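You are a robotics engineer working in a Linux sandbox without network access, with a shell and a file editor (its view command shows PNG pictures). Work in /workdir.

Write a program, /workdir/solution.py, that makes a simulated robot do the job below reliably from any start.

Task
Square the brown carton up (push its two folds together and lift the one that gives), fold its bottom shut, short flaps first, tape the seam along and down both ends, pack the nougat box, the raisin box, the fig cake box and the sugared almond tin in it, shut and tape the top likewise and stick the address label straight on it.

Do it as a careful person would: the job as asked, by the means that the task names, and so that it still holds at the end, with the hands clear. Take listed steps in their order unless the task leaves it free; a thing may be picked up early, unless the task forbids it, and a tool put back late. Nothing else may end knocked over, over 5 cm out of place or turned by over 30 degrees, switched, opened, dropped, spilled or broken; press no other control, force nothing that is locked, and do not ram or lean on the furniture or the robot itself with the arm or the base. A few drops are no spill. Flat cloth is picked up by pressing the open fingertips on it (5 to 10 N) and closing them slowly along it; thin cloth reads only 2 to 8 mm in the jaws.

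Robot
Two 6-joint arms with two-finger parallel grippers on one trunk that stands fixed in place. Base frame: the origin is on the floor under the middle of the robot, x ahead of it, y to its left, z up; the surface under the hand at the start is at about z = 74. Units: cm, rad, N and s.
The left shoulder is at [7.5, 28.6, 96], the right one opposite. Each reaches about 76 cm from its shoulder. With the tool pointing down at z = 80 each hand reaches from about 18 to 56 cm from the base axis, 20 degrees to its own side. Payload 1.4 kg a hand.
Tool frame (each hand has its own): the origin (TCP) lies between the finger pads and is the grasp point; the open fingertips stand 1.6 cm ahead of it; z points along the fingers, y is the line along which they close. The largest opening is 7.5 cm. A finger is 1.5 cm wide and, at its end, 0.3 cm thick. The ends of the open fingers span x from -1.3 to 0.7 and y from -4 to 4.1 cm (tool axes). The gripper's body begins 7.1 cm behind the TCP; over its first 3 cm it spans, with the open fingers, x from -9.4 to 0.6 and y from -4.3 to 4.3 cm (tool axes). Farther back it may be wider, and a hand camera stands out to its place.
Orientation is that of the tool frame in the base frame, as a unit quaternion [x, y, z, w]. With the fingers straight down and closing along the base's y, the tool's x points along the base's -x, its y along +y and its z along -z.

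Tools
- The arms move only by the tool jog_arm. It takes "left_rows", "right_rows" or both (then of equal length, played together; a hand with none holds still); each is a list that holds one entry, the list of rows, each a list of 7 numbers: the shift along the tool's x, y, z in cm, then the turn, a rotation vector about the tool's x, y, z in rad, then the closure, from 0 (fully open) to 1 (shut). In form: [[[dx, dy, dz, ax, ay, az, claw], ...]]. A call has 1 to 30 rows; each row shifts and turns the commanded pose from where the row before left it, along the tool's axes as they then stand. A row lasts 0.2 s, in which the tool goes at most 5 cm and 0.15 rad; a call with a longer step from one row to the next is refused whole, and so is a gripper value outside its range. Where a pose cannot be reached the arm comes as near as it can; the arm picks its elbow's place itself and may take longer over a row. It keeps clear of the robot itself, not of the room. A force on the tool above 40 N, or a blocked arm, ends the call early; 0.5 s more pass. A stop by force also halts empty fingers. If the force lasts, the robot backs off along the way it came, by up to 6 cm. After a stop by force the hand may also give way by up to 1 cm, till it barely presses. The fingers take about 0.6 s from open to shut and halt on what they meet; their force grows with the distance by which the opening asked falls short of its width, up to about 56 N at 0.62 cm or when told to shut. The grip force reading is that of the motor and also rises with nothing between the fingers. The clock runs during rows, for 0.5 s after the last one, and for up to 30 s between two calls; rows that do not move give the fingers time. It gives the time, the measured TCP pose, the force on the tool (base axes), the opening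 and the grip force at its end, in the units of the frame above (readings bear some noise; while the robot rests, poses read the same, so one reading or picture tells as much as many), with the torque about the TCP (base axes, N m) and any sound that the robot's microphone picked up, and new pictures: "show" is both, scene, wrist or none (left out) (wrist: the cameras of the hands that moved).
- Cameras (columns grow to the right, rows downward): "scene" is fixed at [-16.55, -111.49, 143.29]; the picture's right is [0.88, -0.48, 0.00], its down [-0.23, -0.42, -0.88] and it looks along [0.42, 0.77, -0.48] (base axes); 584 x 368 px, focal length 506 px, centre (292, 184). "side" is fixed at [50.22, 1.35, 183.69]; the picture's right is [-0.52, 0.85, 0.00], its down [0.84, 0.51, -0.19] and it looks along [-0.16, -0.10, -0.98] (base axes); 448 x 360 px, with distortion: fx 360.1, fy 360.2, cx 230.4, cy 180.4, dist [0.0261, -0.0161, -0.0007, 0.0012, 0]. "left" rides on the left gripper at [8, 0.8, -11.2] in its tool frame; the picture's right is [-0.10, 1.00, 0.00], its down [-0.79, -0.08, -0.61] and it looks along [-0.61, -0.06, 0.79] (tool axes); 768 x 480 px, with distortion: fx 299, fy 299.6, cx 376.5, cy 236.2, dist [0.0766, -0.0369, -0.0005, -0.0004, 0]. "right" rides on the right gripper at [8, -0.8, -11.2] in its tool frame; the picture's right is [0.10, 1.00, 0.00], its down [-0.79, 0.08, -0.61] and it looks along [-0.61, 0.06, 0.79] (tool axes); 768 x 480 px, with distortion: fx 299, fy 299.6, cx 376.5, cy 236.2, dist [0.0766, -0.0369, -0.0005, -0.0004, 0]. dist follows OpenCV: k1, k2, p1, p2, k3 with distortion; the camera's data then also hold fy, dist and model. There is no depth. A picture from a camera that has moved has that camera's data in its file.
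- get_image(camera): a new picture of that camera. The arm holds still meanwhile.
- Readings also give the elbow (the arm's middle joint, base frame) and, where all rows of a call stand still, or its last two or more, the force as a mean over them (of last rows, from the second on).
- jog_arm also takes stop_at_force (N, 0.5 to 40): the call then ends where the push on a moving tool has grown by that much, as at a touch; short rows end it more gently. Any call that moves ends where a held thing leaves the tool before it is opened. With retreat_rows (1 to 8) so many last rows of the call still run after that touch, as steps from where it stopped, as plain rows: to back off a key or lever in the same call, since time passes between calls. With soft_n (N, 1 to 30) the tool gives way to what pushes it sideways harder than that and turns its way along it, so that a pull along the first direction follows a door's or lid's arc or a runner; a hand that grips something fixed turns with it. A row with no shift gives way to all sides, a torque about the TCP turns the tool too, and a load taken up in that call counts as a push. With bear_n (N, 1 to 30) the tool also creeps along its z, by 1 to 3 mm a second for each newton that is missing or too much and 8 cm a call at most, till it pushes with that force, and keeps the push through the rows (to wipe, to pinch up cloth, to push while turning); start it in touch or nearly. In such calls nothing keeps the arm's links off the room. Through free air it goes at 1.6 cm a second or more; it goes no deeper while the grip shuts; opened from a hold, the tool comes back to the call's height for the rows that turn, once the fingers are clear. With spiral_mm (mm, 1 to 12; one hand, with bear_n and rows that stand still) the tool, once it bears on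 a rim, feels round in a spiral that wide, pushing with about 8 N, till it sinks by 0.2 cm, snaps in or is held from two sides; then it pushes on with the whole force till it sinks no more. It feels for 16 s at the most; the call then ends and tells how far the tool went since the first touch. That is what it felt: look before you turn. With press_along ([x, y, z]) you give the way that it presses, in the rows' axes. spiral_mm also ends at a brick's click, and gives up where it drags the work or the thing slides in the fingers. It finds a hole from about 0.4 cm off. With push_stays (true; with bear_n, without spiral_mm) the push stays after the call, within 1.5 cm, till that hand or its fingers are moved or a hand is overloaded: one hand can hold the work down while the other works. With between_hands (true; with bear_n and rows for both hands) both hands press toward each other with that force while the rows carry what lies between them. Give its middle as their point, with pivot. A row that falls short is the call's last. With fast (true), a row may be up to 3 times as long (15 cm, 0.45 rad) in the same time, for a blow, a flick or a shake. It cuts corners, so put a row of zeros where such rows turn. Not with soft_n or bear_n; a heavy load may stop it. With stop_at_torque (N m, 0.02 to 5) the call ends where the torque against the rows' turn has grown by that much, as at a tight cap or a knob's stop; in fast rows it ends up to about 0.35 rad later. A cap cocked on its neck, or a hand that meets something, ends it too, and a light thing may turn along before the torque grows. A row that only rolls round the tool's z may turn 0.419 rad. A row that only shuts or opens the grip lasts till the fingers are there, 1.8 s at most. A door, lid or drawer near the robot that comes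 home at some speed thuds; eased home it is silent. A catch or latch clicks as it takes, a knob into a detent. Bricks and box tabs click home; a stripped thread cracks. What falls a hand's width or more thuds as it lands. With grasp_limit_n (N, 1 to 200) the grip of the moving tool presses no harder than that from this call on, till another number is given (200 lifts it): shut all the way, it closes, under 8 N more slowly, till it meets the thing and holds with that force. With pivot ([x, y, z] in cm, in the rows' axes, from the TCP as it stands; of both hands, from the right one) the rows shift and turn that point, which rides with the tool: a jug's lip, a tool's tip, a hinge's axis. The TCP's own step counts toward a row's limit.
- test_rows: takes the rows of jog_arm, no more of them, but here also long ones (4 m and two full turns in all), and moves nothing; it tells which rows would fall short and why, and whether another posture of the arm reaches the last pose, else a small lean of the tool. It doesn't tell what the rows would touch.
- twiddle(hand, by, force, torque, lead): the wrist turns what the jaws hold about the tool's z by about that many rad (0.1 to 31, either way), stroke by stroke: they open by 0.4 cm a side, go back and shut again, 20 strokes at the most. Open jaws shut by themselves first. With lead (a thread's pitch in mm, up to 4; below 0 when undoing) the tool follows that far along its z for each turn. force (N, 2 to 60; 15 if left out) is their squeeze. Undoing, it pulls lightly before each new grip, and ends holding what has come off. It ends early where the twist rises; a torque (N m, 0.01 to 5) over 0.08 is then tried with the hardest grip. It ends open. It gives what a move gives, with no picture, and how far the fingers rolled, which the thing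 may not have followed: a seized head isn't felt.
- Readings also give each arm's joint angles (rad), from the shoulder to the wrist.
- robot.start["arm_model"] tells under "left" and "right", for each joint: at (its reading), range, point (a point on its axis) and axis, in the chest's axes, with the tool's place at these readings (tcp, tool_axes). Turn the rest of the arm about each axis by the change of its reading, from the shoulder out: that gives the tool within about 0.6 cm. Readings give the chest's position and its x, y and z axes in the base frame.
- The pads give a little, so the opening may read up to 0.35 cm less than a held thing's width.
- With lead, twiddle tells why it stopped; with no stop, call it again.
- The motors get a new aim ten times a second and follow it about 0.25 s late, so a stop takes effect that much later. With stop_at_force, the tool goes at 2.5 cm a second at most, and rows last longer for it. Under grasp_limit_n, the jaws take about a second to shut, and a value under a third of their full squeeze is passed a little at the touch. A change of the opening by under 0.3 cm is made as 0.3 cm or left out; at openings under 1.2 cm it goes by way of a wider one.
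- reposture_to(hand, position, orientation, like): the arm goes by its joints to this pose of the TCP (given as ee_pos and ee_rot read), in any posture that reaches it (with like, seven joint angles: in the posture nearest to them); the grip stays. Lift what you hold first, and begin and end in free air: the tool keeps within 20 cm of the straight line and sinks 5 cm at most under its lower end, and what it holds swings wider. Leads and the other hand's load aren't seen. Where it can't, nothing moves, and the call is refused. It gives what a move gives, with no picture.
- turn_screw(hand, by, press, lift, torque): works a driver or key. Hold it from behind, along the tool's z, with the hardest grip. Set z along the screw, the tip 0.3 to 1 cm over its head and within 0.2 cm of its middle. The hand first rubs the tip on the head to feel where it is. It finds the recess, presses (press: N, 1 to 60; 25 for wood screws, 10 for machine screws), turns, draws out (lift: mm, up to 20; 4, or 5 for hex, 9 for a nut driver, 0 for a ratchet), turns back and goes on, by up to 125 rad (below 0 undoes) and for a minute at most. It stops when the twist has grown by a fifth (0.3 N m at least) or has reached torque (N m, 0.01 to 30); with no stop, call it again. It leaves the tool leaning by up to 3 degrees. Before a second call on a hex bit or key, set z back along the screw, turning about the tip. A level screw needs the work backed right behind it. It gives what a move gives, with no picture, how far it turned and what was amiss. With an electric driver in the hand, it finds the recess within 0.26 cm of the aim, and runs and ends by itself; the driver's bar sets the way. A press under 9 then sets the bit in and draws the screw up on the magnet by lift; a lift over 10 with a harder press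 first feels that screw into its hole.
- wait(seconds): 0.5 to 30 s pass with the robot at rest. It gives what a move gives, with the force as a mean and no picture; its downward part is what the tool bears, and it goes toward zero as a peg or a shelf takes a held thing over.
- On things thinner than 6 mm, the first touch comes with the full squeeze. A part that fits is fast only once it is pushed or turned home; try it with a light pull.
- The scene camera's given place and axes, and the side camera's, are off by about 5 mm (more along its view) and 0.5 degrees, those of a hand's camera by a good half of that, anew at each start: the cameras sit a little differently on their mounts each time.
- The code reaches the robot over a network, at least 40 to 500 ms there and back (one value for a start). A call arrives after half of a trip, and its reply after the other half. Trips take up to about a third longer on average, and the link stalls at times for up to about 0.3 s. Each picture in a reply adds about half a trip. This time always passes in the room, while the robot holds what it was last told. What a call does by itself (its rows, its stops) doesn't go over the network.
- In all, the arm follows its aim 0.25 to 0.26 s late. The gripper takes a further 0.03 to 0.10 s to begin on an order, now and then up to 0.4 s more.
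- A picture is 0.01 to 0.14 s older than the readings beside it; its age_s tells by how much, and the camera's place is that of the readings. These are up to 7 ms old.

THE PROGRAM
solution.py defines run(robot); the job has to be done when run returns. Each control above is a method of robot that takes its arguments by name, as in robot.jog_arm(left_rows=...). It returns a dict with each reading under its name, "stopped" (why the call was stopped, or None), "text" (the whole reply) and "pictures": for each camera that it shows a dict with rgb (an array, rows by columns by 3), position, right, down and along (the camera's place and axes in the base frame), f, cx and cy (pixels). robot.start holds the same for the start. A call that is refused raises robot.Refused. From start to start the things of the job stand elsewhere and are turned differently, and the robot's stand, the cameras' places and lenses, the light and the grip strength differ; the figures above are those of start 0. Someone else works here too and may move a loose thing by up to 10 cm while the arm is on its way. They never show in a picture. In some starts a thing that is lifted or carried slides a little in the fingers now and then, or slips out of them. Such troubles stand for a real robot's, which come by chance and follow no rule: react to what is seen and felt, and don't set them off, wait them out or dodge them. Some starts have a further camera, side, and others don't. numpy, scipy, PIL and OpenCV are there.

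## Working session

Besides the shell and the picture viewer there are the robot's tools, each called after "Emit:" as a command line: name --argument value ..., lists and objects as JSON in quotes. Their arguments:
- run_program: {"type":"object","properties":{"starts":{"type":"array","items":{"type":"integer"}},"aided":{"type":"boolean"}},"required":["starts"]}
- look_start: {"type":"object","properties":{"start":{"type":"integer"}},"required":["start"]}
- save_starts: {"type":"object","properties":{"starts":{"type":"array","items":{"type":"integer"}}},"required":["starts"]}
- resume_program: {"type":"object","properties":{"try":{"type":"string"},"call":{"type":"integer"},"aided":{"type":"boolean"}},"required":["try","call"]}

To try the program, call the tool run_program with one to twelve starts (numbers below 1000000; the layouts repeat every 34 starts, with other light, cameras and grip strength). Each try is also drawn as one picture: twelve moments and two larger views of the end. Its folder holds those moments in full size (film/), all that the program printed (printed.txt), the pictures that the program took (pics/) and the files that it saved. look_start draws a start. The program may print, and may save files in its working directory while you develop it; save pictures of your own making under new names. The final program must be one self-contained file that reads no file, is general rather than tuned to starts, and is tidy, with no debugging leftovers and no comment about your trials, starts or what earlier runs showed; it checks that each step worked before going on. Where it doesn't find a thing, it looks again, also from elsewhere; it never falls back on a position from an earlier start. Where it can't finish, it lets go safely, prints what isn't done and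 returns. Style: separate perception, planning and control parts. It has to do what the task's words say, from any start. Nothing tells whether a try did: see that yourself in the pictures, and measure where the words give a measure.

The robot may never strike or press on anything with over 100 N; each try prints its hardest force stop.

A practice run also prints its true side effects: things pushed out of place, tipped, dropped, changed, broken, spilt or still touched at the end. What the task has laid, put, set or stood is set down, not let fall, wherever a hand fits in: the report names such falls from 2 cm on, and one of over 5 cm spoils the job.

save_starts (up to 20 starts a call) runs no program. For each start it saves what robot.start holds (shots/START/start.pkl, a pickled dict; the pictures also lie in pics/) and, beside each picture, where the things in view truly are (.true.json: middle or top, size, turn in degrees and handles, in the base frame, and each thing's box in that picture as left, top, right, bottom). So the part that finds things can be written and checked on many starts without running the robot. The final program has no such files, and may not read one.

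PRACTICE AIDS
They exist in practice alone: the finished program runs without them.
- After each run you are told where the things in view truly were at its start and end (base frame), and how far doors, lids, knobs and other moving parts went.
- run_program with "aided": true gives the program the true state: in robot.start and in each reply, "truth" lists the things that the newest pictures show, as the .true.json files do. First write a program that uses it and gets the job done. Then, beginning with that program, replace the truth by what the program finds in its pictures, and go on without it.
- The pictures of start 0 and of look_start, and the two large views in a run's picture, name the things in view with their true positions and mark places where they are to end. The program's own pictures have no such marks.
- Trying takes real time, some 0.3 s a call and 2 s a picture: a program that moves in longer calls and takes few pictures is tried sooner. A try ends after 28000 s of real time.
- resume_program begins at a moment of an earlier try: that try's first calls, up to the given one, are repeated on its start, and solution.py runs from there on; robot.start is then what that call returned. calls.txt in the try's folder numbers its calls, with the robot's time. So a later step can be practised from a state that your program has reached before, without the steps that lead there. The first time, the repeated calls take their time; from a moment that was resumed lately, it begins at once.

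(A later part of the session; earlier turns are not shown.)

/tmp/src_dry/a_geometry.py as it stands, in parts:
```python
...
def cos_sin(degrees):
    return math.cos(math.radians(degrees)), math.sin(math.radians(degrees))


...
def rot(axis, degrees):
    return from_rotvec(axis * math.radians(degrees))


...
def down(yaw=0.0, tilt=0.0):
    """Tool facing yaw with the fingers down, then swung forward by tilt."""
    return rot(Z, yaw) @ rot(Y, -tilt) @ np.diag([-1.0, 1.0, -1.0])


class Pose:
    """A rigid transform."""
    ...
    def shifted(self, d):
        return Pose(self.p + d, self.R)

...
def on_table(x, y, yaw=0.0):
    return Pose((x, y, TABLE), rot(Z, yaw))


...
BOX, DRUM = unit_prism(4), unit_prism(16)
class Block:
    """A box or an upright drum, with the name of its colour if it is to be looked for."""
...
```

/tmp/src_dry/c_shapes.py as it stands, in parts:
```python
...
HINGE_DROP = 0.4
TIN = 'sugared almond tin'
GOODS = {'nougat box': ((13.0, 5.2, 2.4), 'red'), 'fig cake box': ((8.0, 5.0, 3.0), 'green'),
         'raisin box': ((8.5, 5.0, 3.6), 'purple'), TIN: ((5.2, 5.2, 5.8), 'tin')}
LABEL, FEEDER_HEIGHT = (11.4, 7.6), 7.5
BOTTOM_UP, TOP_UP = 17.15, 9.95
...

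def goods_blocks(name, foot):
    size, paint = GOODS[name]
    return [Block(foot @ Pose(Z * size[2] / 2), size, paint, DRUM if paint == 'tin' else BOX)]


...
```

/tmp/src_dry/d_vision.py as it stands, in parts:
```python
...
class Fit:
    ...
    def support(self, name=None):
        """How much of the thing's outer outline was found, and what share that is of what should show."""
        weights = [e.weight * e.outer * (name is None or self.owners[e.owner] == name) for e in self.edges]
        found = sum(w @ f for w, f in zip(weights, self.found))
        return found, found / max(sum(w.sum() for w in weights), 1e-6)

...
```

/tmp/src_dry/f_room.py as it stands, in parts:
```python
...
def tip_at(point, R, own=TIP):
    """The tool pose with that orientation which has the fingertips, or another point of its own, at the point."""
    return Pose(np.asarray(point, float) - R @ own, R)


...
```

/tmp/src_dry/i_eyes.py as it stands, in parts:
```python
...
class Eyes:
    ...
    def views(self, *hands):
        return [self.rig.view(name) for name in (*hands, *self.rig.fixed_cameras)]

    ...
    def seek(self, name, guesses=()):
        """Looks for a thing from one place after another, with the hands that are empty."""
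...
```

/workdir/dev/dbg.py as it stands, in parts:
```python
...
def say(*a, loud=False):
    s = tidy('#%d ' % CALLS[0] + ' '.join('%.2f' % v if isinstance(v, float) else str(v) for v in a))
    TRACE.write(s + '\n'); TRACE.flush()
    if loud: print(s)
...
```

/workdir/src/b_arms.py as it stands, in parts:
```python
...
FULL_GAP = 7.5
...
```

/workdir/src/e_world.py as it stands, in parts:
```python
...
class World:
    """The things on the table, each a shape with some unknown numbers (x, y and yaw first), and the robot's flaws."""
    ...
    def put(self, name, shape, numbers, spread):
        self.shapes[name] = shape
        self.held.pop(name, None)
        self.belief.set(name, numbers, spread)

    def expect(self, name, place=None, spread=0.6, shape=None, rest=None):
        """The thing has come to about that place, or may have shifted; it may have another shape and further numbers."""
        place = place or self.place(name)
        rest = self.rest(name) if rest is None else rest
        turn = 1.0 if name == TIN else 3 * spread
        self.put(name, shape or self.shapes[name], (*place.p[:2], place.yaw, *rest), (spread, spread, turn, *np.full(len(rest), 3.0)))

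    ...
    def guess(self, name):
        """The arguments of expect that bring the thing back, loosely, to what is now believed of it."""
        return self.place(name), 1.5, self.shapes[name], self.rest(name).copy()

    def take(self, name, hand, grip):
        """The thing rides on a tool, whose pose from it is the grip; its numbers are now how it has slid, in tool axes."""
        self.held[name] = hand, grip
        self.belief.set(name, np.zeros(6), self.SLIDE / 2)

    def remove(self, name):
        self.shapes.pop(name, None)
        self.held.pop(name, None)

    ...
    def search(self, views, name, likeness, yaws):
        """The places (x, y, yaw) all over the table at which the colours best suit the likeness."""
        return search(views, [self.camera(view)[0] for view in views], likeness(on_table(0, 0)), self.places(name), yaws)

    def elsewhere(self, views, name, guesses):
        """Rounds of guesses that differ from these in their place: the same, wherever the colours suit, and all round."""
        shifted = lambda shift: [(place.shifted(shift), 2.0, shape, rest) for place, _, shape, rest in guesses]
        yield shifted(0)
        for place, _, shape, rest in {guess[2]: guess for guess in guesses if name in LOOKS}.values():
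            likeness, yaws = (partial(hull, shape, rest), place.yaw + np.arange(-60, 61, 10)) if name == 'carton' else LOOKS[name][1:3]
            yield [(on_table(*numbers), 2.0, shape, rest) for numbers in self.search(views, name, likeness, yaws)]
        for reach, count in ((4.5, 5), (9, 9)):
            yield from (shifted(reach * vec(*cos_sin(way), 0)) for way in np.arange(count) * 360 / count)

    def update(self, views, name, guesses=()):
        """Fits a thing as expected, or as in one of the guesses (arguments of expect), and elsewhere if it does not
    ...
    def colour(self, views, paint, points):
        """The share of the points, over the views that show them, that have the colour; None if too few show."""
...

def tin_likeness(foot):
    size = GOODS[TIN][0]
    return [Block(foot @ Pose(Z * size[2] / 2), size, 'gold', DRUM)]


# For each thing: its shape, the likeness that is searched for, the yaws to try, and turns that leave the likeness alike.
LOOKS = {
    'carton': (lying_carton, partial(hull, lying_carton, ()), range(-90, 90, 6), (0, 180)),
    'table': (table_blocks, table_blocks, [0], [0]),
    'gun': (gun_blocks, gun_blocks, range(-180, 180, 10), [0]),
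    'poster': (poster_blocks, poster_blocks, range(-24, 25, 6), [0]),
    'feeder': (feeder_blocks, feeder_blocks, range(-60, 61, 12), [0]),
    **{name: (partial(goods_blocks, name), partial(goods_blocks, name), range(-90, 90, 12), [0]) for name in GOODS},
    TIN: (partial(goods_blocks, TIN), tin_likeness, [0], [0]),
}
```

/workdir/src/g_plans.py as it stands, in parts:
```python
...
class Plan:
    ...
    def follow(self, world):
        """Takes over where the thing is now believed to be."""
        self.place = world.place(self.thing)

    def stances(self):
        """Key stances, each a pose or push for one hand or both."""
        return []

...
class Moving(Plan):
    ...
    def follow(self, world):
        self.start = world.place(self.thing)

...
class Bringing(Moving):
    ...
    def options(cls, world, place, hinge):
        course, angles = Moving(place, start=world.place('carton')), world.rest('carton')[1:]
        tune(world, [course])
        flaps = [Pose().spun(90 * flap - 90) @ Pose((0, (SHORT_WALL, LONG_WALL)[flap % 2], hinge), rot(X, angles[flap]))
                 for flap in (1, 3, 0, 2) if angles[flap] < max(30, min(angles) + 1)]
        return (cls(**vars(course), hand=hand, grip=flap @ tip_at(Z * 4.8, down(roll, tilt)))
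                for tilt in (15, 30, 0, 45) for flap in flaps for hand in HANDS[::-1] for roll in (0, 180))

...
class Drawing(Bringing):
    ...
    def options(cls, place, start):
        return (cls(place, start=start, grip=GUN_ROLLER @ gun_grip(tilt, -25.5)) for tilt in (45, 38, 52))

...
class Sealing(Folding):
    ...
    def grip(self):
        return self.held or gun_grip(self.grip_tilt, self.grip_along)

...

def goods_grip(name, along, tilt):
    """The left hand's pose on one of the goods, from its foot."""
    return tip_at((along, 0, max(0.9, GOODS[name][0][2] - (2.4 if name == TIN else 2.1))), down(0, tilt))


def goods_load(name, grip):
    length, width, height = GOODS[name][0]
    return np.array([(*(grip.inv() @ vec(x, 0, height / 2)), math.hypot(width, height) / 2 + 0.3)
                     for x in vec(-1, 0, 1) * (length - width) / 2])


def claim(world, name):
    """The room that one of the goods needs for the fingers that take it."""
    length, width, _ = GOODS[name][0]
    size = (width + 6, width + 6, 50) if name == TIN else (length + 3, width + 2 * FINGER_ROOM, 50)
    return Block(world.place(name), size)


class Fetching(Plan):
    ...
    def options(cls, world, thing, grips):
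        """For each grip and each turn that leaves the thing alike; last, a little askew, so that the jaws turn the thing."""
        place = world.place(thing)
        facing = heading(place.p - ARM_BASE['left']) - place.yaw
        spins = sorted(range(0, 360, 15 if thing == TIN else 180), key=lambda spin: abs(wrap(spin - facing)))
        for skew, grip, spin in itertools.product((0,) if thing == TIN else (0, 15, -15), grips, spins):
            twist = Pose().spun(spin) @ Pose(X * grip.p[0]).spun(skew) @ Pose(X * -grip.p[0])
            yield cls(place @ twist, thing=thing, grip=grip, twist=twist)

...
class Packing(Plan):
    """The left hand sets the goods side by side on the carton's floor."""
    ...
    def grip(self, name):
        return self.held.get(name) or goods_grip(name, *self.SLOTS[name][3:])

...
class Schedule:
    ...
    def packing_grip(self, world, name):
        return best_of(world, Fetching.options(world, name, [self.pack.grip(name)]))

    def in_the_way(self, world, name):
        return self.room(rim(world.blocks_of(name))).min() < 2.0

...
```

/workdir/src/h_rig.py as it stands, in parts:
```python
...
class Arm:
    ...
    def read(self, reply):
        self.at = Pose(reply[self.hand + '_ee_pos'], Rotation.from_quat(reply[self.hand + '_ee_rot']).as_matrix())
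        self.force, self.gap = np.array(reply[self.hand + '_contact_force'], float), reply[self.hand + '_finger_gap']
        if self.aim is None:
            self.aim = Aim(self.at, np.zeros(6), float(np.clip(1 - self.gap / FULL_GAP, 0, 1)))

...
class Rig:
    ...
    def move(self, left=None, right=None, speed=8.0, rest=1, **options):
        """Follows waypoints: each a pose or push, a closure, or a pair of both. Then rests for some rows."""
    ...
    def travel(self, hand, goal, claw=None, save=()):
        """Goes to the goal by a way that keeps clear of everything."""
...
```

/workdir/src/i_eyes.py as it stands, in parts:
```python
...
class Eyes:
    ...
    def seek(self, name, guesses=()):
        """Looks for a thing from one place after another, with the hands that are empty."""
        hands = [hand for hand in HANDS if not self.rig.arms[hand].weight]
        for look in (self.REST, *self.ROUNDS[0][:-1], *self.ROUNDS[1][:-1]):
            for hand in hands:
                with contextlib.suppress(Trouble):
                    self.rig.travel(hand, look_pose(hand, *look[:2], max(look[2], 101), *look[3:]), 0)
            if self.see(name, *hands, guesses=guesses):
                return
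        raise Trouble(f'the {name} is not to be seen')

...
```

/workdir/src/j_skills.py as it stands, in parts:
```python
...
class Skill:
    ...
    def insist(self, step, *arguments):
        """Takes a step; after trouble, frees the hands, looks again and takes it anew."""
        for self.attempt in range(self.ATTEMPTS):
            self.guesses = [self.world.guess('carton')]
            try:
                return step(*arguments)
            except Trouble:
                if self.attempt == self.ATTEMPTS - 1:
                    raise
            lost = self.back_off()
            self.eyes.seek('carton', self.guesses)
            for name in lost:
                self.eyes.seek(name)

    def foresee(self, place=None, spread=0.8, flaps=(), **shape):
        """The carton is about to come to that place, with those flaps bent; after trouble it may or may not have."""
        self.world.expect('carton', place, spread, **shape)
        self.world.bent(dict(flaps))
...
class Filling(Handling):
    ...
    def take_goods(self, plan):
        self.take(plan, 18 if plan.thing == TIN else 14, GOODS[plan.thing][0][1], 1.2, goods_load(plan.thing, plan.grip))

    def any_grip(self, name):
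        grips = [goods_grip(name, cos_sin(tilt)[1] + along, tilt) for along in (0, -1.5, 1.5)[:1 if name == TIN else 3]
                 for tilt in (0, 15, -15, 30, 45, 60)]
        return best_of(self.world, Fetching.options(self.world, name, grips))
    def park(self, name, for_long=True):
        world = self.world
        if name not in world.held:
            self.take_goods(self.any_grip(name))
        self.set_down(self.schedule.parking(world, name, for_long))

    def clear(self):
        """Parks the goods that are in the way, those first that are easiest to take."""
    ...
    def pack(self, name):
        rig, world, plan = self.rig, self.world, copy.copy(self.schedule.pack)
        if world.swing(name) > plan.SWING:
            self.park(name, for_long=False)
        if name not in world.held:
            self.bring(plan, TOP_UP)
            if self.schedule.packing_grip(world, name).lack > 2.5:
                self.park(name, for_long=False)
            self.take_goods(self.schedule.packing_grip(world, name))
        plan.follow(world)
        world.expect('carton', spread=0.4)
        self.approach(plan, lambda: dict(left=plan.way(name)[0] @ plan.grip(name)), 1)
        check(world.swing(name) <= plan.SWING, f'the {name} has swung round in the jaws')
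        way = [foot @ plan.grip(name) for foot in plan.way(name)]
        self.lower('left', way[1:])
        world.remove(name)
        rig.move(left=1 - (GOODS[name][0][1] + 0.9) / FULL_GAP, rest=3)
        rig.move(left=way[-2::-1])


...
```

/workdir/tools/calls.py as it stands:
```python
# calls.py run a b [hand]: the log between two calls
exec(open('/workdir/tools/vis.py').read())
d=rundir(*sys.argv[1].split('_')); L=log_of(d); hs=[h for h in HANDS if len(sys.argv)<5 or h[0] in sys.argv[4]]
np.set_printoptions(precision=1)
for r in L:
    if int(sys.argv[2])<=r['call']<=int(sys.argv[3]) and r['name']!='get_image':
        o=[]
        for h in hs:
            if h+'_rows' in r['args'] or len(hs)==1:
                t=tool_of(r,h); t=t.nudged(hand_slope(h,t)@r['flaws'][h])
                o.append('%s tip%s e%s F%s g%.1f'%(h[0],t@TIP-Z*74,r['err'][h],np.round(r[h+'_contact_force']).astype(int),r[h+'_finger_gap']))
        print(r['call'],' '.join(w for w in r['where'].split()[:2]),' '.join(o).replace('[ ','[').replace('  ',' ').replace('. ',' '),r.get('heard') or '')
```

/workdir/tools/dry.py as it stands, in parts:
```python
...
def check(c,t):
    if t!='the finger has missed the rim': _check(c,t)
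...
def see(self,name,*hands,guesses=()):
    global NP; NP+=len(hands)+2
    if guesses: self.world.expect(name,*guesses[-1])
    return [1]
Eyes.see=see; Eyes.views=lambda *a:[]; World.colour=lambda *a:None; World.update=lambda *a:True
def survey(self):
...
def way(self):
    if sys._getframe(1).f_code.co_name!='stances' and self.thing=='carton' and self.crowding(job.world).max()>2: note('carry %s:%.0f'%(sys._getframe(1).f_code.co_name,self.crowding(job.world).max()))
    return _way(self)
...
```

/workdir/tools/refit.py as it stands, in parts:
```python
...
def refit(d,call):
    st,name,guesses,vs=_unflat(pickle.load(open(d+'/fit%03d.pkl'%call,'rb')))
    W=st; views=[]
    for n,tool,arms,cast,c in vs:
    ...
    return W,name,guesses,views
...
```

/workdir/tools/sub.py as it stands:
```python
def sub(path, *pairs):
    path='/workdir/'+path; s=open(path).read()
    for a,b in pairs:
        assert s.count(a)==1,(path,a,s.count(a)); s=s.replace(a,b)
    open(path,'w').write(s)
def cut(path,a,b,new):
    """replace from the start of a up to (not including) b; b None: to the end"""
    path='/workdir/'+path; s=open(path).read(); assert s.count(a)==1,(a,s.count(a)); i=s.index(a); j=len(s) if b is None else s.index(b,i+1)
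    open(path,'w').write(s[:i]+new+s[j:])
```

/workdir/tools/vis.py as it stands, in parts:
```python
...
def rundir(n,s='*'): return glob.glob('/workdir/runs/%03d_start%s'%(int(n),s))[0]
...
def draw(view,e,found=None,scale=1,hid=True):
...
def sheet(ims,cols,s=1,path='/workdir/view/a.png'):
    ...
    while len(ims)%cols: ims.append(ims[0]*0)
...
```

```bash
cd /workdir && sed -n 13,27p runs/119_start60/trace.txt | cut -c1-220; python3 tools/calls.py 119_60 24 42 l | cut -c1-200; cat dev/dbg.py | head -90; sed -n 80,110p tools/vis.py; cat tools/refit.py
```

```text
#22 >> clear the work area
#26 see sugared almond tin lss [37.1 12.3 -0 ] -> [37.1 12.5 0 ] 18 0.50 TRUE [36.9 12.4 76.9] y93.0 t0 0s
#34 !! stopped in row 14 (left hand): the held thing left the tool; the commanded pose is now the measured one set_down:2524 park:2546 insist:2164
#34 TROUBLE stopped in row 14 (left hand): the held thing left the tool; the commanded pose is now the measured one set_down:2524 park:2546 insist:2164 TRUE [37.9 -11.4 74.6] z-axis 8/0 sh 88 T[0 0 -0 0] B[0 0 -0 0]
#34 RETRY after None
#45 see carton lrss [37.9 -11.4 7.6] -> [38 -11.5 7.3] 202 0.77 TRUE [37.9 -11.4 74.6] z-axis 8/-0 sh 88 T[nan 0 -0 nan] B[0 0 -0 nan] 0s
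#51 see sugared almond tin lrss [30 50.4 29.9] -> NONE TRUE [36 51.7 76.6] y111.0 t89 1s
#57 see sugared almond tin lrss [30 50.4 29.9] -> NONE TRUE [36 51.7 76.6] y111.0 t89 1s
#63 see sugared almond tin lrss [30 50.4 29.9] -> NONE TRUE [36 51.7 76.6] y111.0 t89 1s
#69 see sugared almond tin lrss [30 50.4 29.9] -> NONE TRUE [36 51.7 76.6] y111.0 t89 1s
#75 see sugared almond tin lrss [30 50.4 29.9] -> NONE TRUE [36 51.7 76.6] y111.0 t89 1s
#81 see sugared almond tin lrss [30 50.4 29.9] -> NONE TRUE [36 51.7 76.6] y111.0 t89 0s
#87 see sugared almond tin lrss [30 50.4 29.9] -> NONE TRUE [36 51.7 76.6] y111.0 t89 1s
#93 see sugared almond tin lrss [30 50.4 29.9] -> NONE TRUE [36 51.7 76.6] y111.0 t89 1s
#93 END 1 clear the work area Trouble('the sugared almond tin is not to be seen') run:2966 clear:2553 insist:2171 seek:2119
27 approach:2222 take:2500 l tip[37.2 12.4 10.4] e[-0.1 0.1 0 ] F[2 0 0] g7.5 
28 approach:2222 take:2500 l tip[36.9 12.6 10.1] e[0.2 -0.1 0.3] F[1 -1 0] g7.5 
29 approach:2222 take:2500 l tip[36.9 12.6 10.1] e[0.2 -0.1 0.3] F[1 -1 0] g7.5 
30 take:2501 take_goods:2535 l tip[37.1 12.5 6.1] e[0.1 0 -0 ] F[0 0 1] g7.5 
31 take:2502 take_goods:2535 l tip[37 12.5 3.4] e[0.1 0 -0 ] F[-1 1 1] g7.5 
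32 take:2503 take_goods:2535 l tip[37 12.6 3.3] e[0.1 -0.1 0.1] F[0 0 0] g5.0 
33 take:2507 take_goods:2535 l tip[37.2 12.5 11.2] e[-0.1 0  0.2] F[0 -1 -2] g5.0 
34 set_down:2524 park:2546 l tip[29.9 50.3 10.5] e[0 0 0.] F[0 -1 -1] g4.4 
35 back_off:2186 insist:2168 l tip[30 50.4 11.3] e[-0.1 -0.1 -0.3] F[2 1 0] g2.5 
36 back_off:2187 insist:2168 l tip[30 50.4 11.3] e[-0.1 -0.1 -0.3] F[0 0 0] g0.0 
37 back_off:2198 insist:2168 l tip[30.1 50.1 19.2] e[-0  0.1 0.1] F[0 0 0] g0.0 
38 seek:2116 insist:2169 l tip[27.9 30.2 27 ] e[0.1 -0.2 -0 ] F[1 0 0] g7.5 
39 seek:2116 insist:2169 l tip[27.9 30 27 ] e[0.1 -0  0 ] F[-1 0 1] g7.5 
40 seek:2116 insist:2169 l tip[27.9 30 26.9] e[0.1 -0  0.1] F[-1 0 1] g7.5 
41 seek:2116 insist:2169 l tip[27.9 30 26.9] e[0.1 -0  0.1] F[0 0 0] g7.5 


# ---- development only
import json, pickle, time, base64, zlib, re, sys, traceback
np.set_printoptions(precision=1, suppress=True, linewidth=200)
NOW = [0]
LOG, TRUTH, STATES, CALLS, T0 = [], {}, {}, [0], time.time()
TRACE = open('trace.txt', 'w')
def tidy(s): return re.sub(r'(?<=\d)\.(?=[ \]])', '', re.sub(r'\[ +', '[', re.sub(' +', ' ', s)))
def say(*a, loud=False):
    s = tidy('#%d ' % CALLS[0] + ' '.join('%.2f' % v if isinstance(v, float) else str(v) for v in a))
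    TRACE.write(s + '\n'); TRACE.flush()
    if loud: print(s)
def _truths(reply):
    for t in reply.get('truth') or []:
        TRUTH[t['name'].replace('brown carton ', '').replace('brown carton', 'front wall')] = dict(t, call=CALLS[0])
def _where():
    f, o = sys._getframe(2), []
    while f and len(o) < 3:
        if not isinstance(f.f_locals.get('self'), Rig) and f.f_code.co_name[0] not in '<_': o.append('%s:%d' % (f.f_code.co_name, f.f_lineno))
        f = f.f_back
    return ' '.join(o)
_call = Rig.call
def _dcall(self, name, **args):
    r = _call(self, name, **args); CALLS[0] += 1; _truths(r); NOW[0] = r.get('time', NOW[0])
    LOG.append(dict({k: v for k, v in r.items() if k not in ('pictures', 'text')}, call=CALLS[0], name=name, args=args, where=_where(), real=time.time() - T0,
                    err={h: a.error for h, a in self.arms.items()}, flaws={h: self.world.belief[h].copy() for h in HANDS}))
    for k, v in r.items():
        if 'out of reach' in k: say('!!', k[:5], str(v)[:110], _where(), loud=True)
    if r.get('stopped'): say('!!', r['stopped'][:110], _where(), loud=True)
    if r.get('heard'): say('heard', r['heard'])
    for c, p in (r.get('pictures') or {}).items():
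        cv2.imwrite('c%03d_%s.png' % (CALLS[0], c), p['rgb'][:, :, ::-1])
        json.dump({k: np.asarray(v).tolist() for k, v in p.items() if k != 'rgb'}, open('c%03d_%s.json' % (CALLS[0], c), 'w'))
    return r
Rig.call = _dcall
_jog = Rig.jog
def _djog(self, *a):
    try: _jog(self, *a)
    finally: LOG[-1]['err'] = {h: a.error for h, a in self.arms.items()}
Rig.jog = _djog
_init = Rig.__init__
def _dinit(self, robot, world):
    if robot.start['time'] < 0.5: return _init(self, robot, world)
    self.robot, self.world, self.heard, self.arms = robot, world, '', {hand: Arm(hand) for hand in HANDS}
Rig.__init__ = _dinit
def true_state():
    """middle pose (z toward the top), shear, top flaps, bottom flaps of the newest truth; None if too few parts"""
    T = {k: v for k, v in TRUTH.items() if v['call'] >= CALLS[0] - 3}
    th = next((T[k]['now'] for k in ('left wall', 'right wall') if k in T), None)
    if th is None: return None
    cs = cos_sin; d = vec(-cs(th)[0], cs(th)[1], 0); n = vec(cs(th)[1], cs(th)[0], 0); a, b = [], []
    for w, (c, out) in {'front': (vec(0, -7.5, 0), -Y), 'back': (vec(0, -7.5, 0) + 15 * d, Y), 'left': (vec(11, -7.5, 0) + 7.5 * d, n), 'right': (vec(-11, -7.5, 0) + 7.5 * d, -n)}.items():
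        if w + ' wall' in T: a.append(c); b.append(T[w + ' wall']['centre'])
        for end, sg in (('bottom', -1), ('top', 1)):
            t = T.get('%s %s flap' % (w, end))
            if t: co, si = cs(t['now']); a.append(c + Z * sg * ((4.8 if w in ('front', 'back') else 4.4) + 3.75 * co) - out * 3.75 * si); b.append(t['centre'])
    if len(a) < 4: return None
    a, b = np.array(a), np.array(b, float); R = Rotation.align_vectors(b - b.mean(0), a - a.mean(0))[0].as_matrix(); K = Pose(b.mean(0) - R @ a.mean(0), R)
    fl = lambda end: np.array([T.get('%s %s flap' % (w, end), {}).get('now', np.nan) for w in ('left', 'back', 'right', 'front')])
    return K @ Pose((-7.5 * cs(th)[0], -7.5 + 7.5 * cs(th)[1], 0)), 90 - th, fl('top'), fl('bottom')
def true_text(name='carton'):
    if name != 'carton':
        t = TRUTH.get({'gun': 'red tape gun', 'feeder': 'address label', 'label': 'address label'}.get(name, name))
        return '' if not t or t['call'] < CALLS[0] - 14 else 'TRUE %s y%s t%s' % (np.array(t['centre']), t.get('yaw'), t.get('tilt'))
    st = true_state()
    if not st: return ''
    M, sh, top, bot = st; up = M.R[2, 2]
    if abs(up) > 0.9: return 'TRUE %s yaw %.0f sh %.0f up%s low%s' % (M.p, M.yaw, sh * np.sign(up), *[f.round() for f in ((top, bot) if up > 0 else (bot[[0, 3, 2, 1]], top[[0, 3, 2, 1]]))])
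    return 'TRUE %s z-axis %.0f/%.0f sh %.0f T%s B%s' % (M.p, heading(M.R[:, 2]), math.degrees(math.asin(up)), sh, top.round(), bot.round())
#FLAT
def _flat(v):
    if isinstance(v, partial): return ('PARTIAL', _flat(v.func), _flat(list(v.args)), _flat(v.keywords))
    if callable(v) and hasattr(v, '__qualname__'): return ('NAME', v.__qualname__)
    if type(v).__name__ in globals() and hasattr(v, '__dict__'): return ('OBJ', type(v).__name__, _flat({k: x for k, x in vars(v).items() if k not in ('robot', 'rig', 'world', 'eyes', 'last', 'skills')}))
    if isinstance(v, dict): return {k: _flat(x) for k, x in v.items()}
    if isinstance(v, list): return [_flat(x) for x in v]
    if v is BOX or v is DRUM: return ('NAME', 'BOX' if v is BOX else 'DRUM')
    if isinstance(v, tuple): return ('TUPLE', [_flat(x) for x in v])
    return v
def _unflat(v):
    if isinstance(v, tuple) and v and isinstance(v[0], str):
        if v[0] == 'PARTIAL': return partial(_unflat(v[1]), *_unflat(v[2]), **_unflat(v[3]))
        if v[0] == 'NAME': return eval(v[1], globals())
        if v[0] == 'TUPLE': return tuple(_unflat(v[1]))
        if v[0] == 'OBJ': o = object.__new__(globals()[v[1]]); vars(o).update(_unflat(v[2])); return o
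    if isinstance(v, dict): return {k: _unflat(x) for k, x in v.items()}
    if isinstance(v, list): return [_unflat(x) for x in v]
    return v
#FLAT
    S=pickle.load(open('/workdir/tools/surv_s.pkl','rb'))[s%34]; T=things(s); W=World()
    if s%34==8: S['table'][1]=55
    S['gun']=np.array(S['gun'])-(0,0,3.5)
    for n in ('table','gun','poster'): W.put(n,LOOKS[n][0],S[n],[.3]*3)
    F=true_flat(T)@Pose(Y*3.5); W.put('carton',lying_carton,(*F.p[:2],F.yaw),[.3]*3)
    t=T['address label']; W.put('feeder',feeder_blocks,(*t['centre'][:2],wrap(t['yaw']+90)),[.3]*3)
    for n in GOODS if goods else ():
        if n in T: W.put(n,LOOKS[n][0],(*T[n]['centre'][:2],T[n]['yaw']),[.3]*3)
    return W

exec(open('/workdir/dev/dbg.py').read().split('#FLAT')[1])
def world_of(d,name):
    s=pickle.load(open(d+'/states.pkl','rb'))[name]; W=World(); vars(W).update(_unflat(s['parts'][0])); return W
def view_of(d,call,W):
    L=log_of(d); f=glob.glob(d+'/c%03d_*.png'%call)[0][:-4]; r=L[[x['call'] for x in L].index(call)]
    v=load(f,r); v.arms=[b for h in HANDS for b in arm_blocks(h,W.tool(h,tool_of(r,h)),r[h+'_finger_gap'])]
    if v.name in HANDS:
        k=v.tool@W.tool(v.name,v.tool).inv(); v.arms=[Block(k@b.pose,2*b.half,None,b.form) for b in v.arms]
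    W.balance(v); return v
def schedule_of(d,name):
    S=_unflat(pickle.load(open(d+'/states.pkl','rb'))[name]['parts'][2])['schedule']
    for p in [*vars(S).values(), *S.seal.values(), *S.tuck.values()]:
        if isinstance(p, Plan):
            for k, (usual, _) in p.FREE.items(): vars(p).setdefault(k, usual)
    return S
# refit.py run call [call..]: repeats the update of that call with the present code; draws into view/a.png
exec(open('/workdir/tools/vis.py').read())
def refit(d,call):
    st,name,guesses,vs=_unflat(pickle.load(open(d+'/fit%03d.pkl'%call,'rb')))
    W=st; views=[]
    for n,tool,arms,cast,c in vs:
        path=d+'/c%03d_%s'%(c,n); p=json.load(open(path+'.json')); p['rgb']=cv2.imread(path+'.png')[:,:,::-1].copy()
        v=View(n,p); v.rgb=p['rgb']; v.tool,v.arms,v.cast=tool,arms,cast; views.append(v)
    return W,name,guesses,views
if __name__=='__main__':
    d=rundir(*sys.argv[1].split('_')); ims=[]
    for call in map(int,sys.argv[2:]):
        W,name,guesses,views=refit(d,call); t=time.time(); b=W.belief[name].copy(); f=W.update(views,name,guesses)
        print(call,name,b,'->',(W.belief[name],np.round(f.support(name),2)) if f else None,'%.1fs'%(time.time()-t))
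        if f: ims+=[cv2.resize(draw(v,e,fd),(768,480)) for v,e,fd in zip(views,f.edges,f.found)]
    if ims: sheet(ims,2)
```

```bash
cd /workdir && cp -r src src_ctx21 && cat > /tmp/e1.py <<'EOF'
exec(open('/workdir/tools/sub.py').read())
# ---- goods as they lie
sub('src/c_shapes.py',
("""TIN = 'sugared almond tin'
GOODS = {'nougat box': ((13.0, 5.2, 2.4), 'red'), 'fig cake box': ((8.0, 5.0, 3.0), 'green'),
         'raisin box': ((8.5, 5.0, 3.6), 'purple'), TIN: ((5.2, 5.2, 5.8), 'tin')}
""",""),
("""def goods_blocks(name, foot):
    size, paint = GOODS[name]
    return [Block(foot @ Pose(Z * size[2] / 2), size, paint, DRUM if paint == 'tin' else BOX)]
""",'''class Ware:
    """The shape of one of the goods as it lies: its size along x, across and upward."""

    def __init__(self, paint, *size):
        self.paint, self.size = paint, size
        self.round = paint == 'tin' and size[0] == size[1]
        self.rolls = paint == 'tin' and not self.round
        self.yaws = [0] if self.round else list(range(-90, 90, 12))

    def __call__(self, foot):
        middle = foot @ Pose(Z * self.size[2] / 2, rot(Y, 90 * self.rolls))
        return [Block(middle, self.size[::-1 if self.rolls else 1], self.paint, DRUM if self.paint == 'tin' else BOX)]

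    def likeness(self, foot):
        """What shows of it from above."""
        return [Block(foot @ Pose(Z * self.size[2] / 2), self.size, *(('gold', DRUM) if self.round else (self.paint, BOX)))]

    def tipped(self):
        length, width, height = self.size
        return Ware(self.paint, *((height, width, length) if self.paint == 'tin' else (length, height, width)))


TIN = 'sugared almond tin'
GOODS = {'nougat box': Ware('red', 13.0, 5.2, 2.4), 'fig cake box': Ware('green', 8.0, 5.0, 3.0),
         'raisin box': Ware('purple', 8.5, 5.0, 3.6), TIN: Ware('tin', 5.2, 5.2, 5.8)}
'''))
sub('src/e_world.py',
("""        rest = self.rest(name) if rest is None else rest
        turn = 1.0 if name == TIN else 3 * spread
        self.put(name, shape or self.shapes[name], (*place.p""","""        shape, rest = shape or self.shapes[name], self.rest(name) if rest is None else rest
        turn = 1.0 if name in GOODS and shape.round else 3 * spread
        self.put(name, shape, (*place.p"""),
("""    def take(self, name, hand, grip):""","""    def tumbled(self, name):
        \"\"\"Guesses for a thing that may have fallen over.\"\"\"
        place, spread, shape, rest = self.guess(name)
        return [(place, spread, lying, rest) for lying in ((shape, shape.tipped()) if name in GOODS else (shape,))]

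    def take(self, name, hand, grip):"""),
("""        yield shifted(0)
        for place, _, shape, rest in {guess[2]: guess for guess in guesses if name in LOOKS}.values():
            likeness, yaws = (partial(hull, shape, rest), place.yaw + np.arange(-60, 61, 10)) if name == 'carton' else LOOKS[name][1:3]
            yield [(on_table(*numbers), 2.0, shape, rest) for numbers in self.search(views, name, likeness, yaws)]
""","""        yield shifted(0)
        found = []
        for place, _, shape, rest in {guess[2]: guess for guess in guesses if name in LOOKS}.values():
            sought = ((partial(hull, shape, rest), place.yaw + np.arange(-60, 61, 10)) if name == 'carton' else
                      (shape.likeness, shape.yaws) if name in GOODS else LOOKS[name][1:3])
            found += [(on_table(*numbers), 2.0, shape, rest) for numbers in self.search(views, name, *sought)]
        yield found
"""),
("""def tin_likeness(foot):
    size = GOODS[TIN][0]
    return [Block(foot @ Pose(Z * size[2] / 2), size, 'gold', DRUM)]


""",""),
("""    **{name: (partial(goods_blocks, name), partial(goods_blocks, name), range(-90, 90, 12), [0]) for name in GOODS},
    TIN: (partial(goods_blocks, TIN), tin_likeness, [0], [0]),
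""","""    **{name: (ware, ware.likeness, ware.yaws, [0]) for name, ware in GOODS.items()},
"""))
sub('src/i_eyes.py',
("""            if self.see(name, *hands, guesses=guesses):""","""            if self.see(name, *hands, guesses=guesses or self.world.tumbled(name)):"""))
sub('src/g_plans.py',
("""def goods_grip(name, along, tilt):
    \"\"\"The left hand's pose on one of the goods, from its foot.\"\"\"
    return tip_at((along, 0, max(0.9, GOODS[name][0][2] - (2.4 if name == TIN else 2.1))), down(0, tilt))


def goods_load(name, grip):
    length, width, height = GOODS[name][0]
""","""def goods_grip(ware, along, tilt):
    \"\"\"The left hand's pose on one of the goods, from its foot.\"\"\"
    depth = 2.4 if ware.round else 3.6 if ware.rolls else 2.1
    return tip_at((along, 0, max(0.9, ware.size[2] - depth)), down(0, tilt))


def goods_load(ware, grip):
    length, width, height = ware.size
"""),
("""    length, width, _ = GOODS[name][0]
    size = (width + 6, width + 6, 50) if name == TIN else""","""    length, width, _ = world.shapes[name].size
    size = (width + 6, width + 6, 50) if world.shapes[name].round else"""),
("""        place = world.place(thing)
        facing""","""        place, alike = world.place(thing), world.shapes[thing].round
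        facing"""),
("15 if thing == TIN else 180","15 if alike else 180"),
("(0,) if thing == TIN else (0, 15, -15)","(0,) if alike else (0, 15, -15)"),
("self.held.get(name) or goods_grip(name, *self.SLOTS[name][3:])","self.held.get(name) or goods_grip(GOODS[name], *self.SLOTS[name][3:])"),
("Fetching.options(world, name, [self.pack.grip(name)])","Fetching.options(world, name, [goods_grip(world.shapes[name], *Packing.SLOTS[name][3:])])"),
("""        length, width, height = GOODS[name][0]
        grid""","""        length, width, height = world.shapes[name].size
        grid"""),
("""    def stances(self):
        return [dict(left=foot @ self.grip(name)) for name""","""    def above(self, name):
        return self.way(name)[0] @ self.grip(name)

    def floor(self):
        \"\"\"Points all over the carton's inside, about as high as the goods.\"\"\"
        return self.place @ np.array([(x, y, 3.0) for x in np.arange(-10, 10.1) for y in np.arange(-6.5, 6.6)])

    def stances(self):
        return [dict(left=foot @ self.grip(name)) for name"""),
)
sub('src/j_skills.py',
("""            for name in lost:
                self.eyes.seek(name)
""","""            for name in lost:
                self.recover(name)

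    def recover(self, name):
        self.eyes.seek(name)
"""),
("""        self.take(plan, 18 if plan.thing == TIN else 14, GOODS[plan.thing][0][1], 1.2, goods_load(plan.thing, plan.grip))

    def any_grip(self, name):
        grips = [goods_grip(name, cos_sin(tilt)[1] + along, tilt) for along in (0, -1.5, 1.5)[:1 if name == TIN else 3]
""","""        ware = self.world.shapes[plan.thing]
        self.take(plan, 18 if plan.thing == TIN else 14, ware.size[1], 1.2, goods_load(ware, plan.grip))

    def recover(self, name):
        \"\"\"Finds a thing that has left the jaws; if it is in the carton, it is packed.\"\"\"
        world, plan = self.world, copy.copy(self.schedule.pack)
        if world.shapes['carton'] is not lying_carton:
            plan.follow(world)
            self.rig.travel('left', plan.above(name), 0, [name])
            if (world.colour(self.eyes.views('left'), GOODS[name].paint, plan.floor()) or 0) > 0.025:
                return world.remove(name)
        self.eyes.seek(name)

    def any_grip(self, name):
        grips = [goods_grip(self.world.shapes[name], cos_sin(tilt)[1] + along, tilt) for along in (0, -1.5, 1.5)[:1 if name == TIN else 3]
"""),
("""        world = self.world
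        if name not in world.held:
            self.take_goods(self.any_grip(name))
""","""        world = self.world
        if name not in world.held:
            if for_long and not self.schedule.in_the_way(world, name):
                return
            self.take_goods(self.any_grip(name))
"""),
("""        rig, world, plan = self.rig, self.world, copy.copy(self.schedule.pack)
        if world.swing""","""        rig, world, plan = self.rig, self.world, copy.copy(self.schedule.pack)
        if name not in world.shapes:
            return
        if world.swing"""),
("dict(left=plan.way(name)[0] @ plan.grip(name))","dict(left=plan.above(name))"),
("""        world.remove(name)
        rig.move(left=1 - (GOODS[name][0][1] + 0.9) / FULL_GAP, rest=3)
        rig.move(left=way[-2::-1])
""","""        world.expect(name, plan.way(name)[-1], rest=())
        rig.move(left=1 - (world.shapes[name].size[1] + 0.9) / FULL_GAP, rest=3)
        rig.move(left=way[-2::-1])
        self.recover(name)
        check(name not in world.shapes, f'the {name} is not in the carton')
"""))
EOF
python3 /tmp/e1.py && grep -n "goods_blocks\|GOODS\[" src/*.py tools/vis.py dev/dbg.py tools/dry.py; sed -n 90,150p dev/dbg.py
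```

```text
src/g_plans.py:666:        return self.held.get(name) or goods_grip(GOODS[name], *self.SLOTS[name][3:])
src/j_skills.py:406:            if (world.colour(self.eyes.views('left'), GOODS[name].paint, plan.floor()) or 0) > 0.025:
tools/vis.py:51:        if n in T: b+=goods_blocks(n,on_table(*T[n]['centre'][:2],T[n]['yaw']))
#FLAT
def _parts(job): return (job.world, job.rig, *job.skills)
def mark(job, name):
    STATES[name] = dict(call=CALLS[0], name=name, parts=[_flat(o)[2] for o in _parts(job)], truth=dict(TRUTH),
                        key=(NOW[0], job.rig.arms['left'].at.p, job.rig.arms['right'].at.p))
    pickle.dump(STATES, open('states.pkl', 'wb')); pickle.dump(LOG, open('log.pkl', 'wb'))
    say('== mark', name, 'sim %.0f real %.0f' % (next((r['time'] for r in LOG[::-1] if 'time' in r), 0), time.time() - T0))
def restore(job):
    st = job.rig.robot.start
    if st['time'] < 0.5: return None
    s = min(pickle.loads(zlib.decompress(base64.b64decode(RESUME))), key=lambda s: abs(s['key'][0] - st['time']) + norm(np.array(s['key'][1]) - st['left_ee_pos']) + norm(np.array(s['key'][2]) - st['right_ee_pos']))
    for o, part in zip(_parts(job), s['parts']): vars(o).update(_unflat(part))
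    for skill in job.skills: skill.schedule = job.skills[0].schedule
    job.rig.take(job.rig.robot.start); CALLS[0] = s['call']; NOW[0] = st['time']; TRUTH.update(s['truth'])
    return s['name']
_find, _update = World.find, World.update
def _dfind(self, views, name, *a, **k):
    t = time.time(); ok = _find(self, views, name, *a, **k)
    say('find', name, self.belief[name] if ok else 'NONE', true_text(name), '%.0fs' % (time.time() - t)); return ok
def _dupdate(self, views, name, guesses=()):
    t = time.time(); before = self.belief[name].copy()
    pickle.dump(_flat([self, name, list(guesses), [(v.name, getattr(v, 'tool', None), v.arms, v.cast, v.call) for v in views]]), open('fit%03d.pkl' % CALLS[0], 'wb'))
    fit = _update(self, views, name, guesses)
    say('see', name, ''.join(v.name[0] for v in views), before, '->', *((self.belief[name], '%.0f %.2f' % fit.support(name)) if fit else ('NONE',)), true_text(name),
        *['%s %s %.0f %.2f' % (n, self.belief[n] * (1, 1, 1, 57, 57, 57), *fit.support(n)) for n in self.held if fit and n in fit.numbers], '%.0fs' % (time.time() - t))
    return fit
World.find, World.update = _dfind, _dupdate
_view = Rig.view
def _dview(self, *a):
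    v = _view(self, *a); v.call = CALLS[0]; return v
Rig.view = _dview
_check = check
def check(condition, trouble):
    if not condition: say('TROUBLE', trouble, _where(), true_text(), loud=True)
    _check(condition, trouble)
```

```bash
cd /workdir && cat > /tmp/e2.py <<'EOF'
exec(open('/workdir/tools/sub.py').read())
sub('dev/dbg.py',("        if v[0] == 'PARTIAL': return","        if v[0] == 'PARTIAL' and v[1] == ('NAME', 'goods_blocks'): return GOODS[v[2][0]]\n        if v[0] == 'PARTIAL': return"),
("_check = check\n","""_colour = World.colour
def _dcolour(self, views, paint, points):
    c = _colour(self, views, paint, points); say('colour', paint, c); return c
World.colour = _dcolour
_check = check
"""))
sub('tools/vis.py',("goods_blocks(n,on_table(*T[n]['centre'][:2],T[n]['yaw']))","GOODS[n](on_table(*T[n]['centre'][:2],T[n]['yaw']))"))
sub('tools/dry.py',("World.colour=lambda *a:None","World.colour=lambda s,v,p,pts:None if p=='white' else 1"))
EOF
python3 /tmp/e2.py && cat > /tmp/t1.py <<'EOF'
__name__='x'
exec(open('/workdir/tools/refit.py').read())
d=rundir(119,60); ims=[]
for call in range(51,94,6):
    W,name,guesses,views=refit(d,call); t=time.time(); f=W.update(views,name,W.tumbled(name))
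    print(call,(W.belief[name],W.shapes[name].size,np.round(f.support(name),2)) if f else None,'%.1fs'%(time.time()-t))
    if f and call in (51,57): ims+=[cv2.resize(draw(v,e,fd),(768,480)) for v,e,fd in zip(views,f.edges,f.found) if v.name in ('left','scene')]
if ims: sheet(ims,2,0.8)
# colour inside the carton
for s in (88,78,50,36,53):
    d=rundir(119,s); tr=open(d+'/trace.txt').read().splitlines(); on=False; last={}
    for l in tr:
        if '>>' in l: step=l.split('>> ')[1]
        if ' see carton' in l and (step.startswith('pack') or step.startswith('crease one short top')): last[step]=int(l.split()[0][1:])
    for step,call in last.items():
        W,name,g,views=refit(d,call); W.update(views,name,g); P=Packing(W.place('carton'))
        print(s,step[:16].ljust(16),''.join(v.name[0] for v in views),*['%s %.3f'%(w.paint,W.colour(views,w.paint,P.floor()) or -1) for w in GOODS.values()],'| left',*['%.3f'%(W.colour(views[:1],w.paint,P.floor()) or -0.) for w in GOODS.values()])
EOF
python3 /tmp/t1.py
```

```text
51 (array([35.88, 52.18, 18.9 ]), (5.8, 5.2, 5.2), array([15.41,  0.57])) 1.6s
57 (array([35.83, 52.16, 21.7 ]), (5.8, 5.2, 5.2), array([17.43,  0.56])) 1.3s
63 (array([35.98, 51.77, 28.47]), (5.8, 5.2, 5.2), array([7.62, 0.53])) 1.3s
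69 (array([35.96, 51.82, 28.62]), (5.8, 5.2, 5.2), array([7.73, 0.54])) 1.1s
75 (array([35.98, 51.95, 27.7 ]), (5.8, 5.2, 5.2), array([10.41,  0.48])) 4.1s
81 None 1.1s
87 (array([36.01, 51.68, 27.89]), (5.8, 5.2, 5.2), array([7.42, 0.51])) 1.2s
93 (array([35.96, 51.8 , 28.81]), (5.8, 5.2, 5.2), array([7.75, 0.54])) 1.1s
88 pack the nougat  lss red 0.230 green -1.000 purple -1.000 tin 0.000 | left 0.209 -0.000 -0.000 0.000
88 pack the fig cak lss red 0.161 green 0.222 purple -1.000 tin 0.007 | left 0.176 0.210 -0.000 0.000
88 pack the raisin  lss red 0.069 green 0.042 purple 0.356 tin 0.001 | left 0.038 0.060 0.393 0.002
88 pack the sugared lss red 0.141 green 0.039 purple 0.152 tin 0.115 | left 0.133 0.052 0.205 0.139
88 crease one short lss red 0.201 green 0.118 purple 0.180 tin 0.015 | left -0.000 -0.000 -0.000 -0.000
78 pack the nougat  lss red 0.175 green -1.000 purple -1.000 tin -1.000 | left 0.172 -0.000 -0.000 -0.000
78 pack the fig cak lss red 0.099 green 0.180 purple -1.000 tin 0.001 | left 0.115 0.209 -0.000 0.000
78 pack the raisin  lss red 0.044 green 0.083 purple 0.262 tin 0.002 | left 0.035 0.052 0.414 0.000
78 pack the sugared lss red 0.116 green 0.100 purple 0.143 tin 0.085 | left 0.154 0.034 0.174 0.155
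78 crease one short lss red 0.149 green 0.142 purple 0.216 tin 0.019 | left -0.000 -0.000 -0.000 -0.000
50 pack the nougat  lss red 0.238 green -1.000 purple -1.000 tin 0.000 | left 0.185 -0.000 -0.000 0.001
50 pack the fig cak lss red 0.167 green 0.233 purple -1.000 tin 0.005 | left 0.184 0.199 -0.000 0.001
50 pack the raisin  lss red 0.038 green 0.061 purple 0.256 tin 0.002 | left 0.016 0.077 0.341 0.002
50 pack the sugared lss red 0.159 green 0.046 purple 0.120 tin 0.105 | left 0.170 0.038 0.203 0.177
50 crease one short lss red 0.184 green 0.040 purple 0.204 tin 0.028 | left -0.000 -0.000 -0.000 -0.000
36 pack the nougat  lss red 0.191 green -1.000 purple -1.000 tin -1.000 | left 0.220 -0.000 -0.000 -0.000
36 pack the fig cak lss red 0.129 green 0.168 purple -1.000 tin 0.000 | left 0.154 0.204 -0.000 0.000
36 pack the raisin  lss red 0.027 green 0.057 purple 0.294 tin 0.010 | left 0.028 0.043 0.395 0.001
36 pack the sugared lss red 0.145 green 0.067 purple 0.183 tin 0.083 | left 0.180 -0.000 0.194 0.136
36 crease one short lss red 0.098 green 0.152 purple 0.163 tin 0.024 | left -0.000 -0.000 -0.000 -0.000
53 pack the nougat  lss red 0.136 green -1.000 purple -1.000 tin -1.000 | left 0.170 -0.000 -0.000 -0.000
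53 pack the fig cak lss red 0.116 green 0.179 purple -1.000 tin 0.000 | left 0.115 0.270 -0.000 -0.000
53 pack the raisin  lss red 0.049 green 0.074 purple 0.313 tin 0.001 | left 0.036 0.058 0.400 0.000
53 pack the sugared lss red 0.135 green 0.090 purple 0.193 tin 0.150 | left 0.169 0.001 0.194 0.257
53 crease one short lss red 0.119 green 0.183 purple 0.194 tin 0.017 | left -0.000 -0.000 -0.000 -0.000
```

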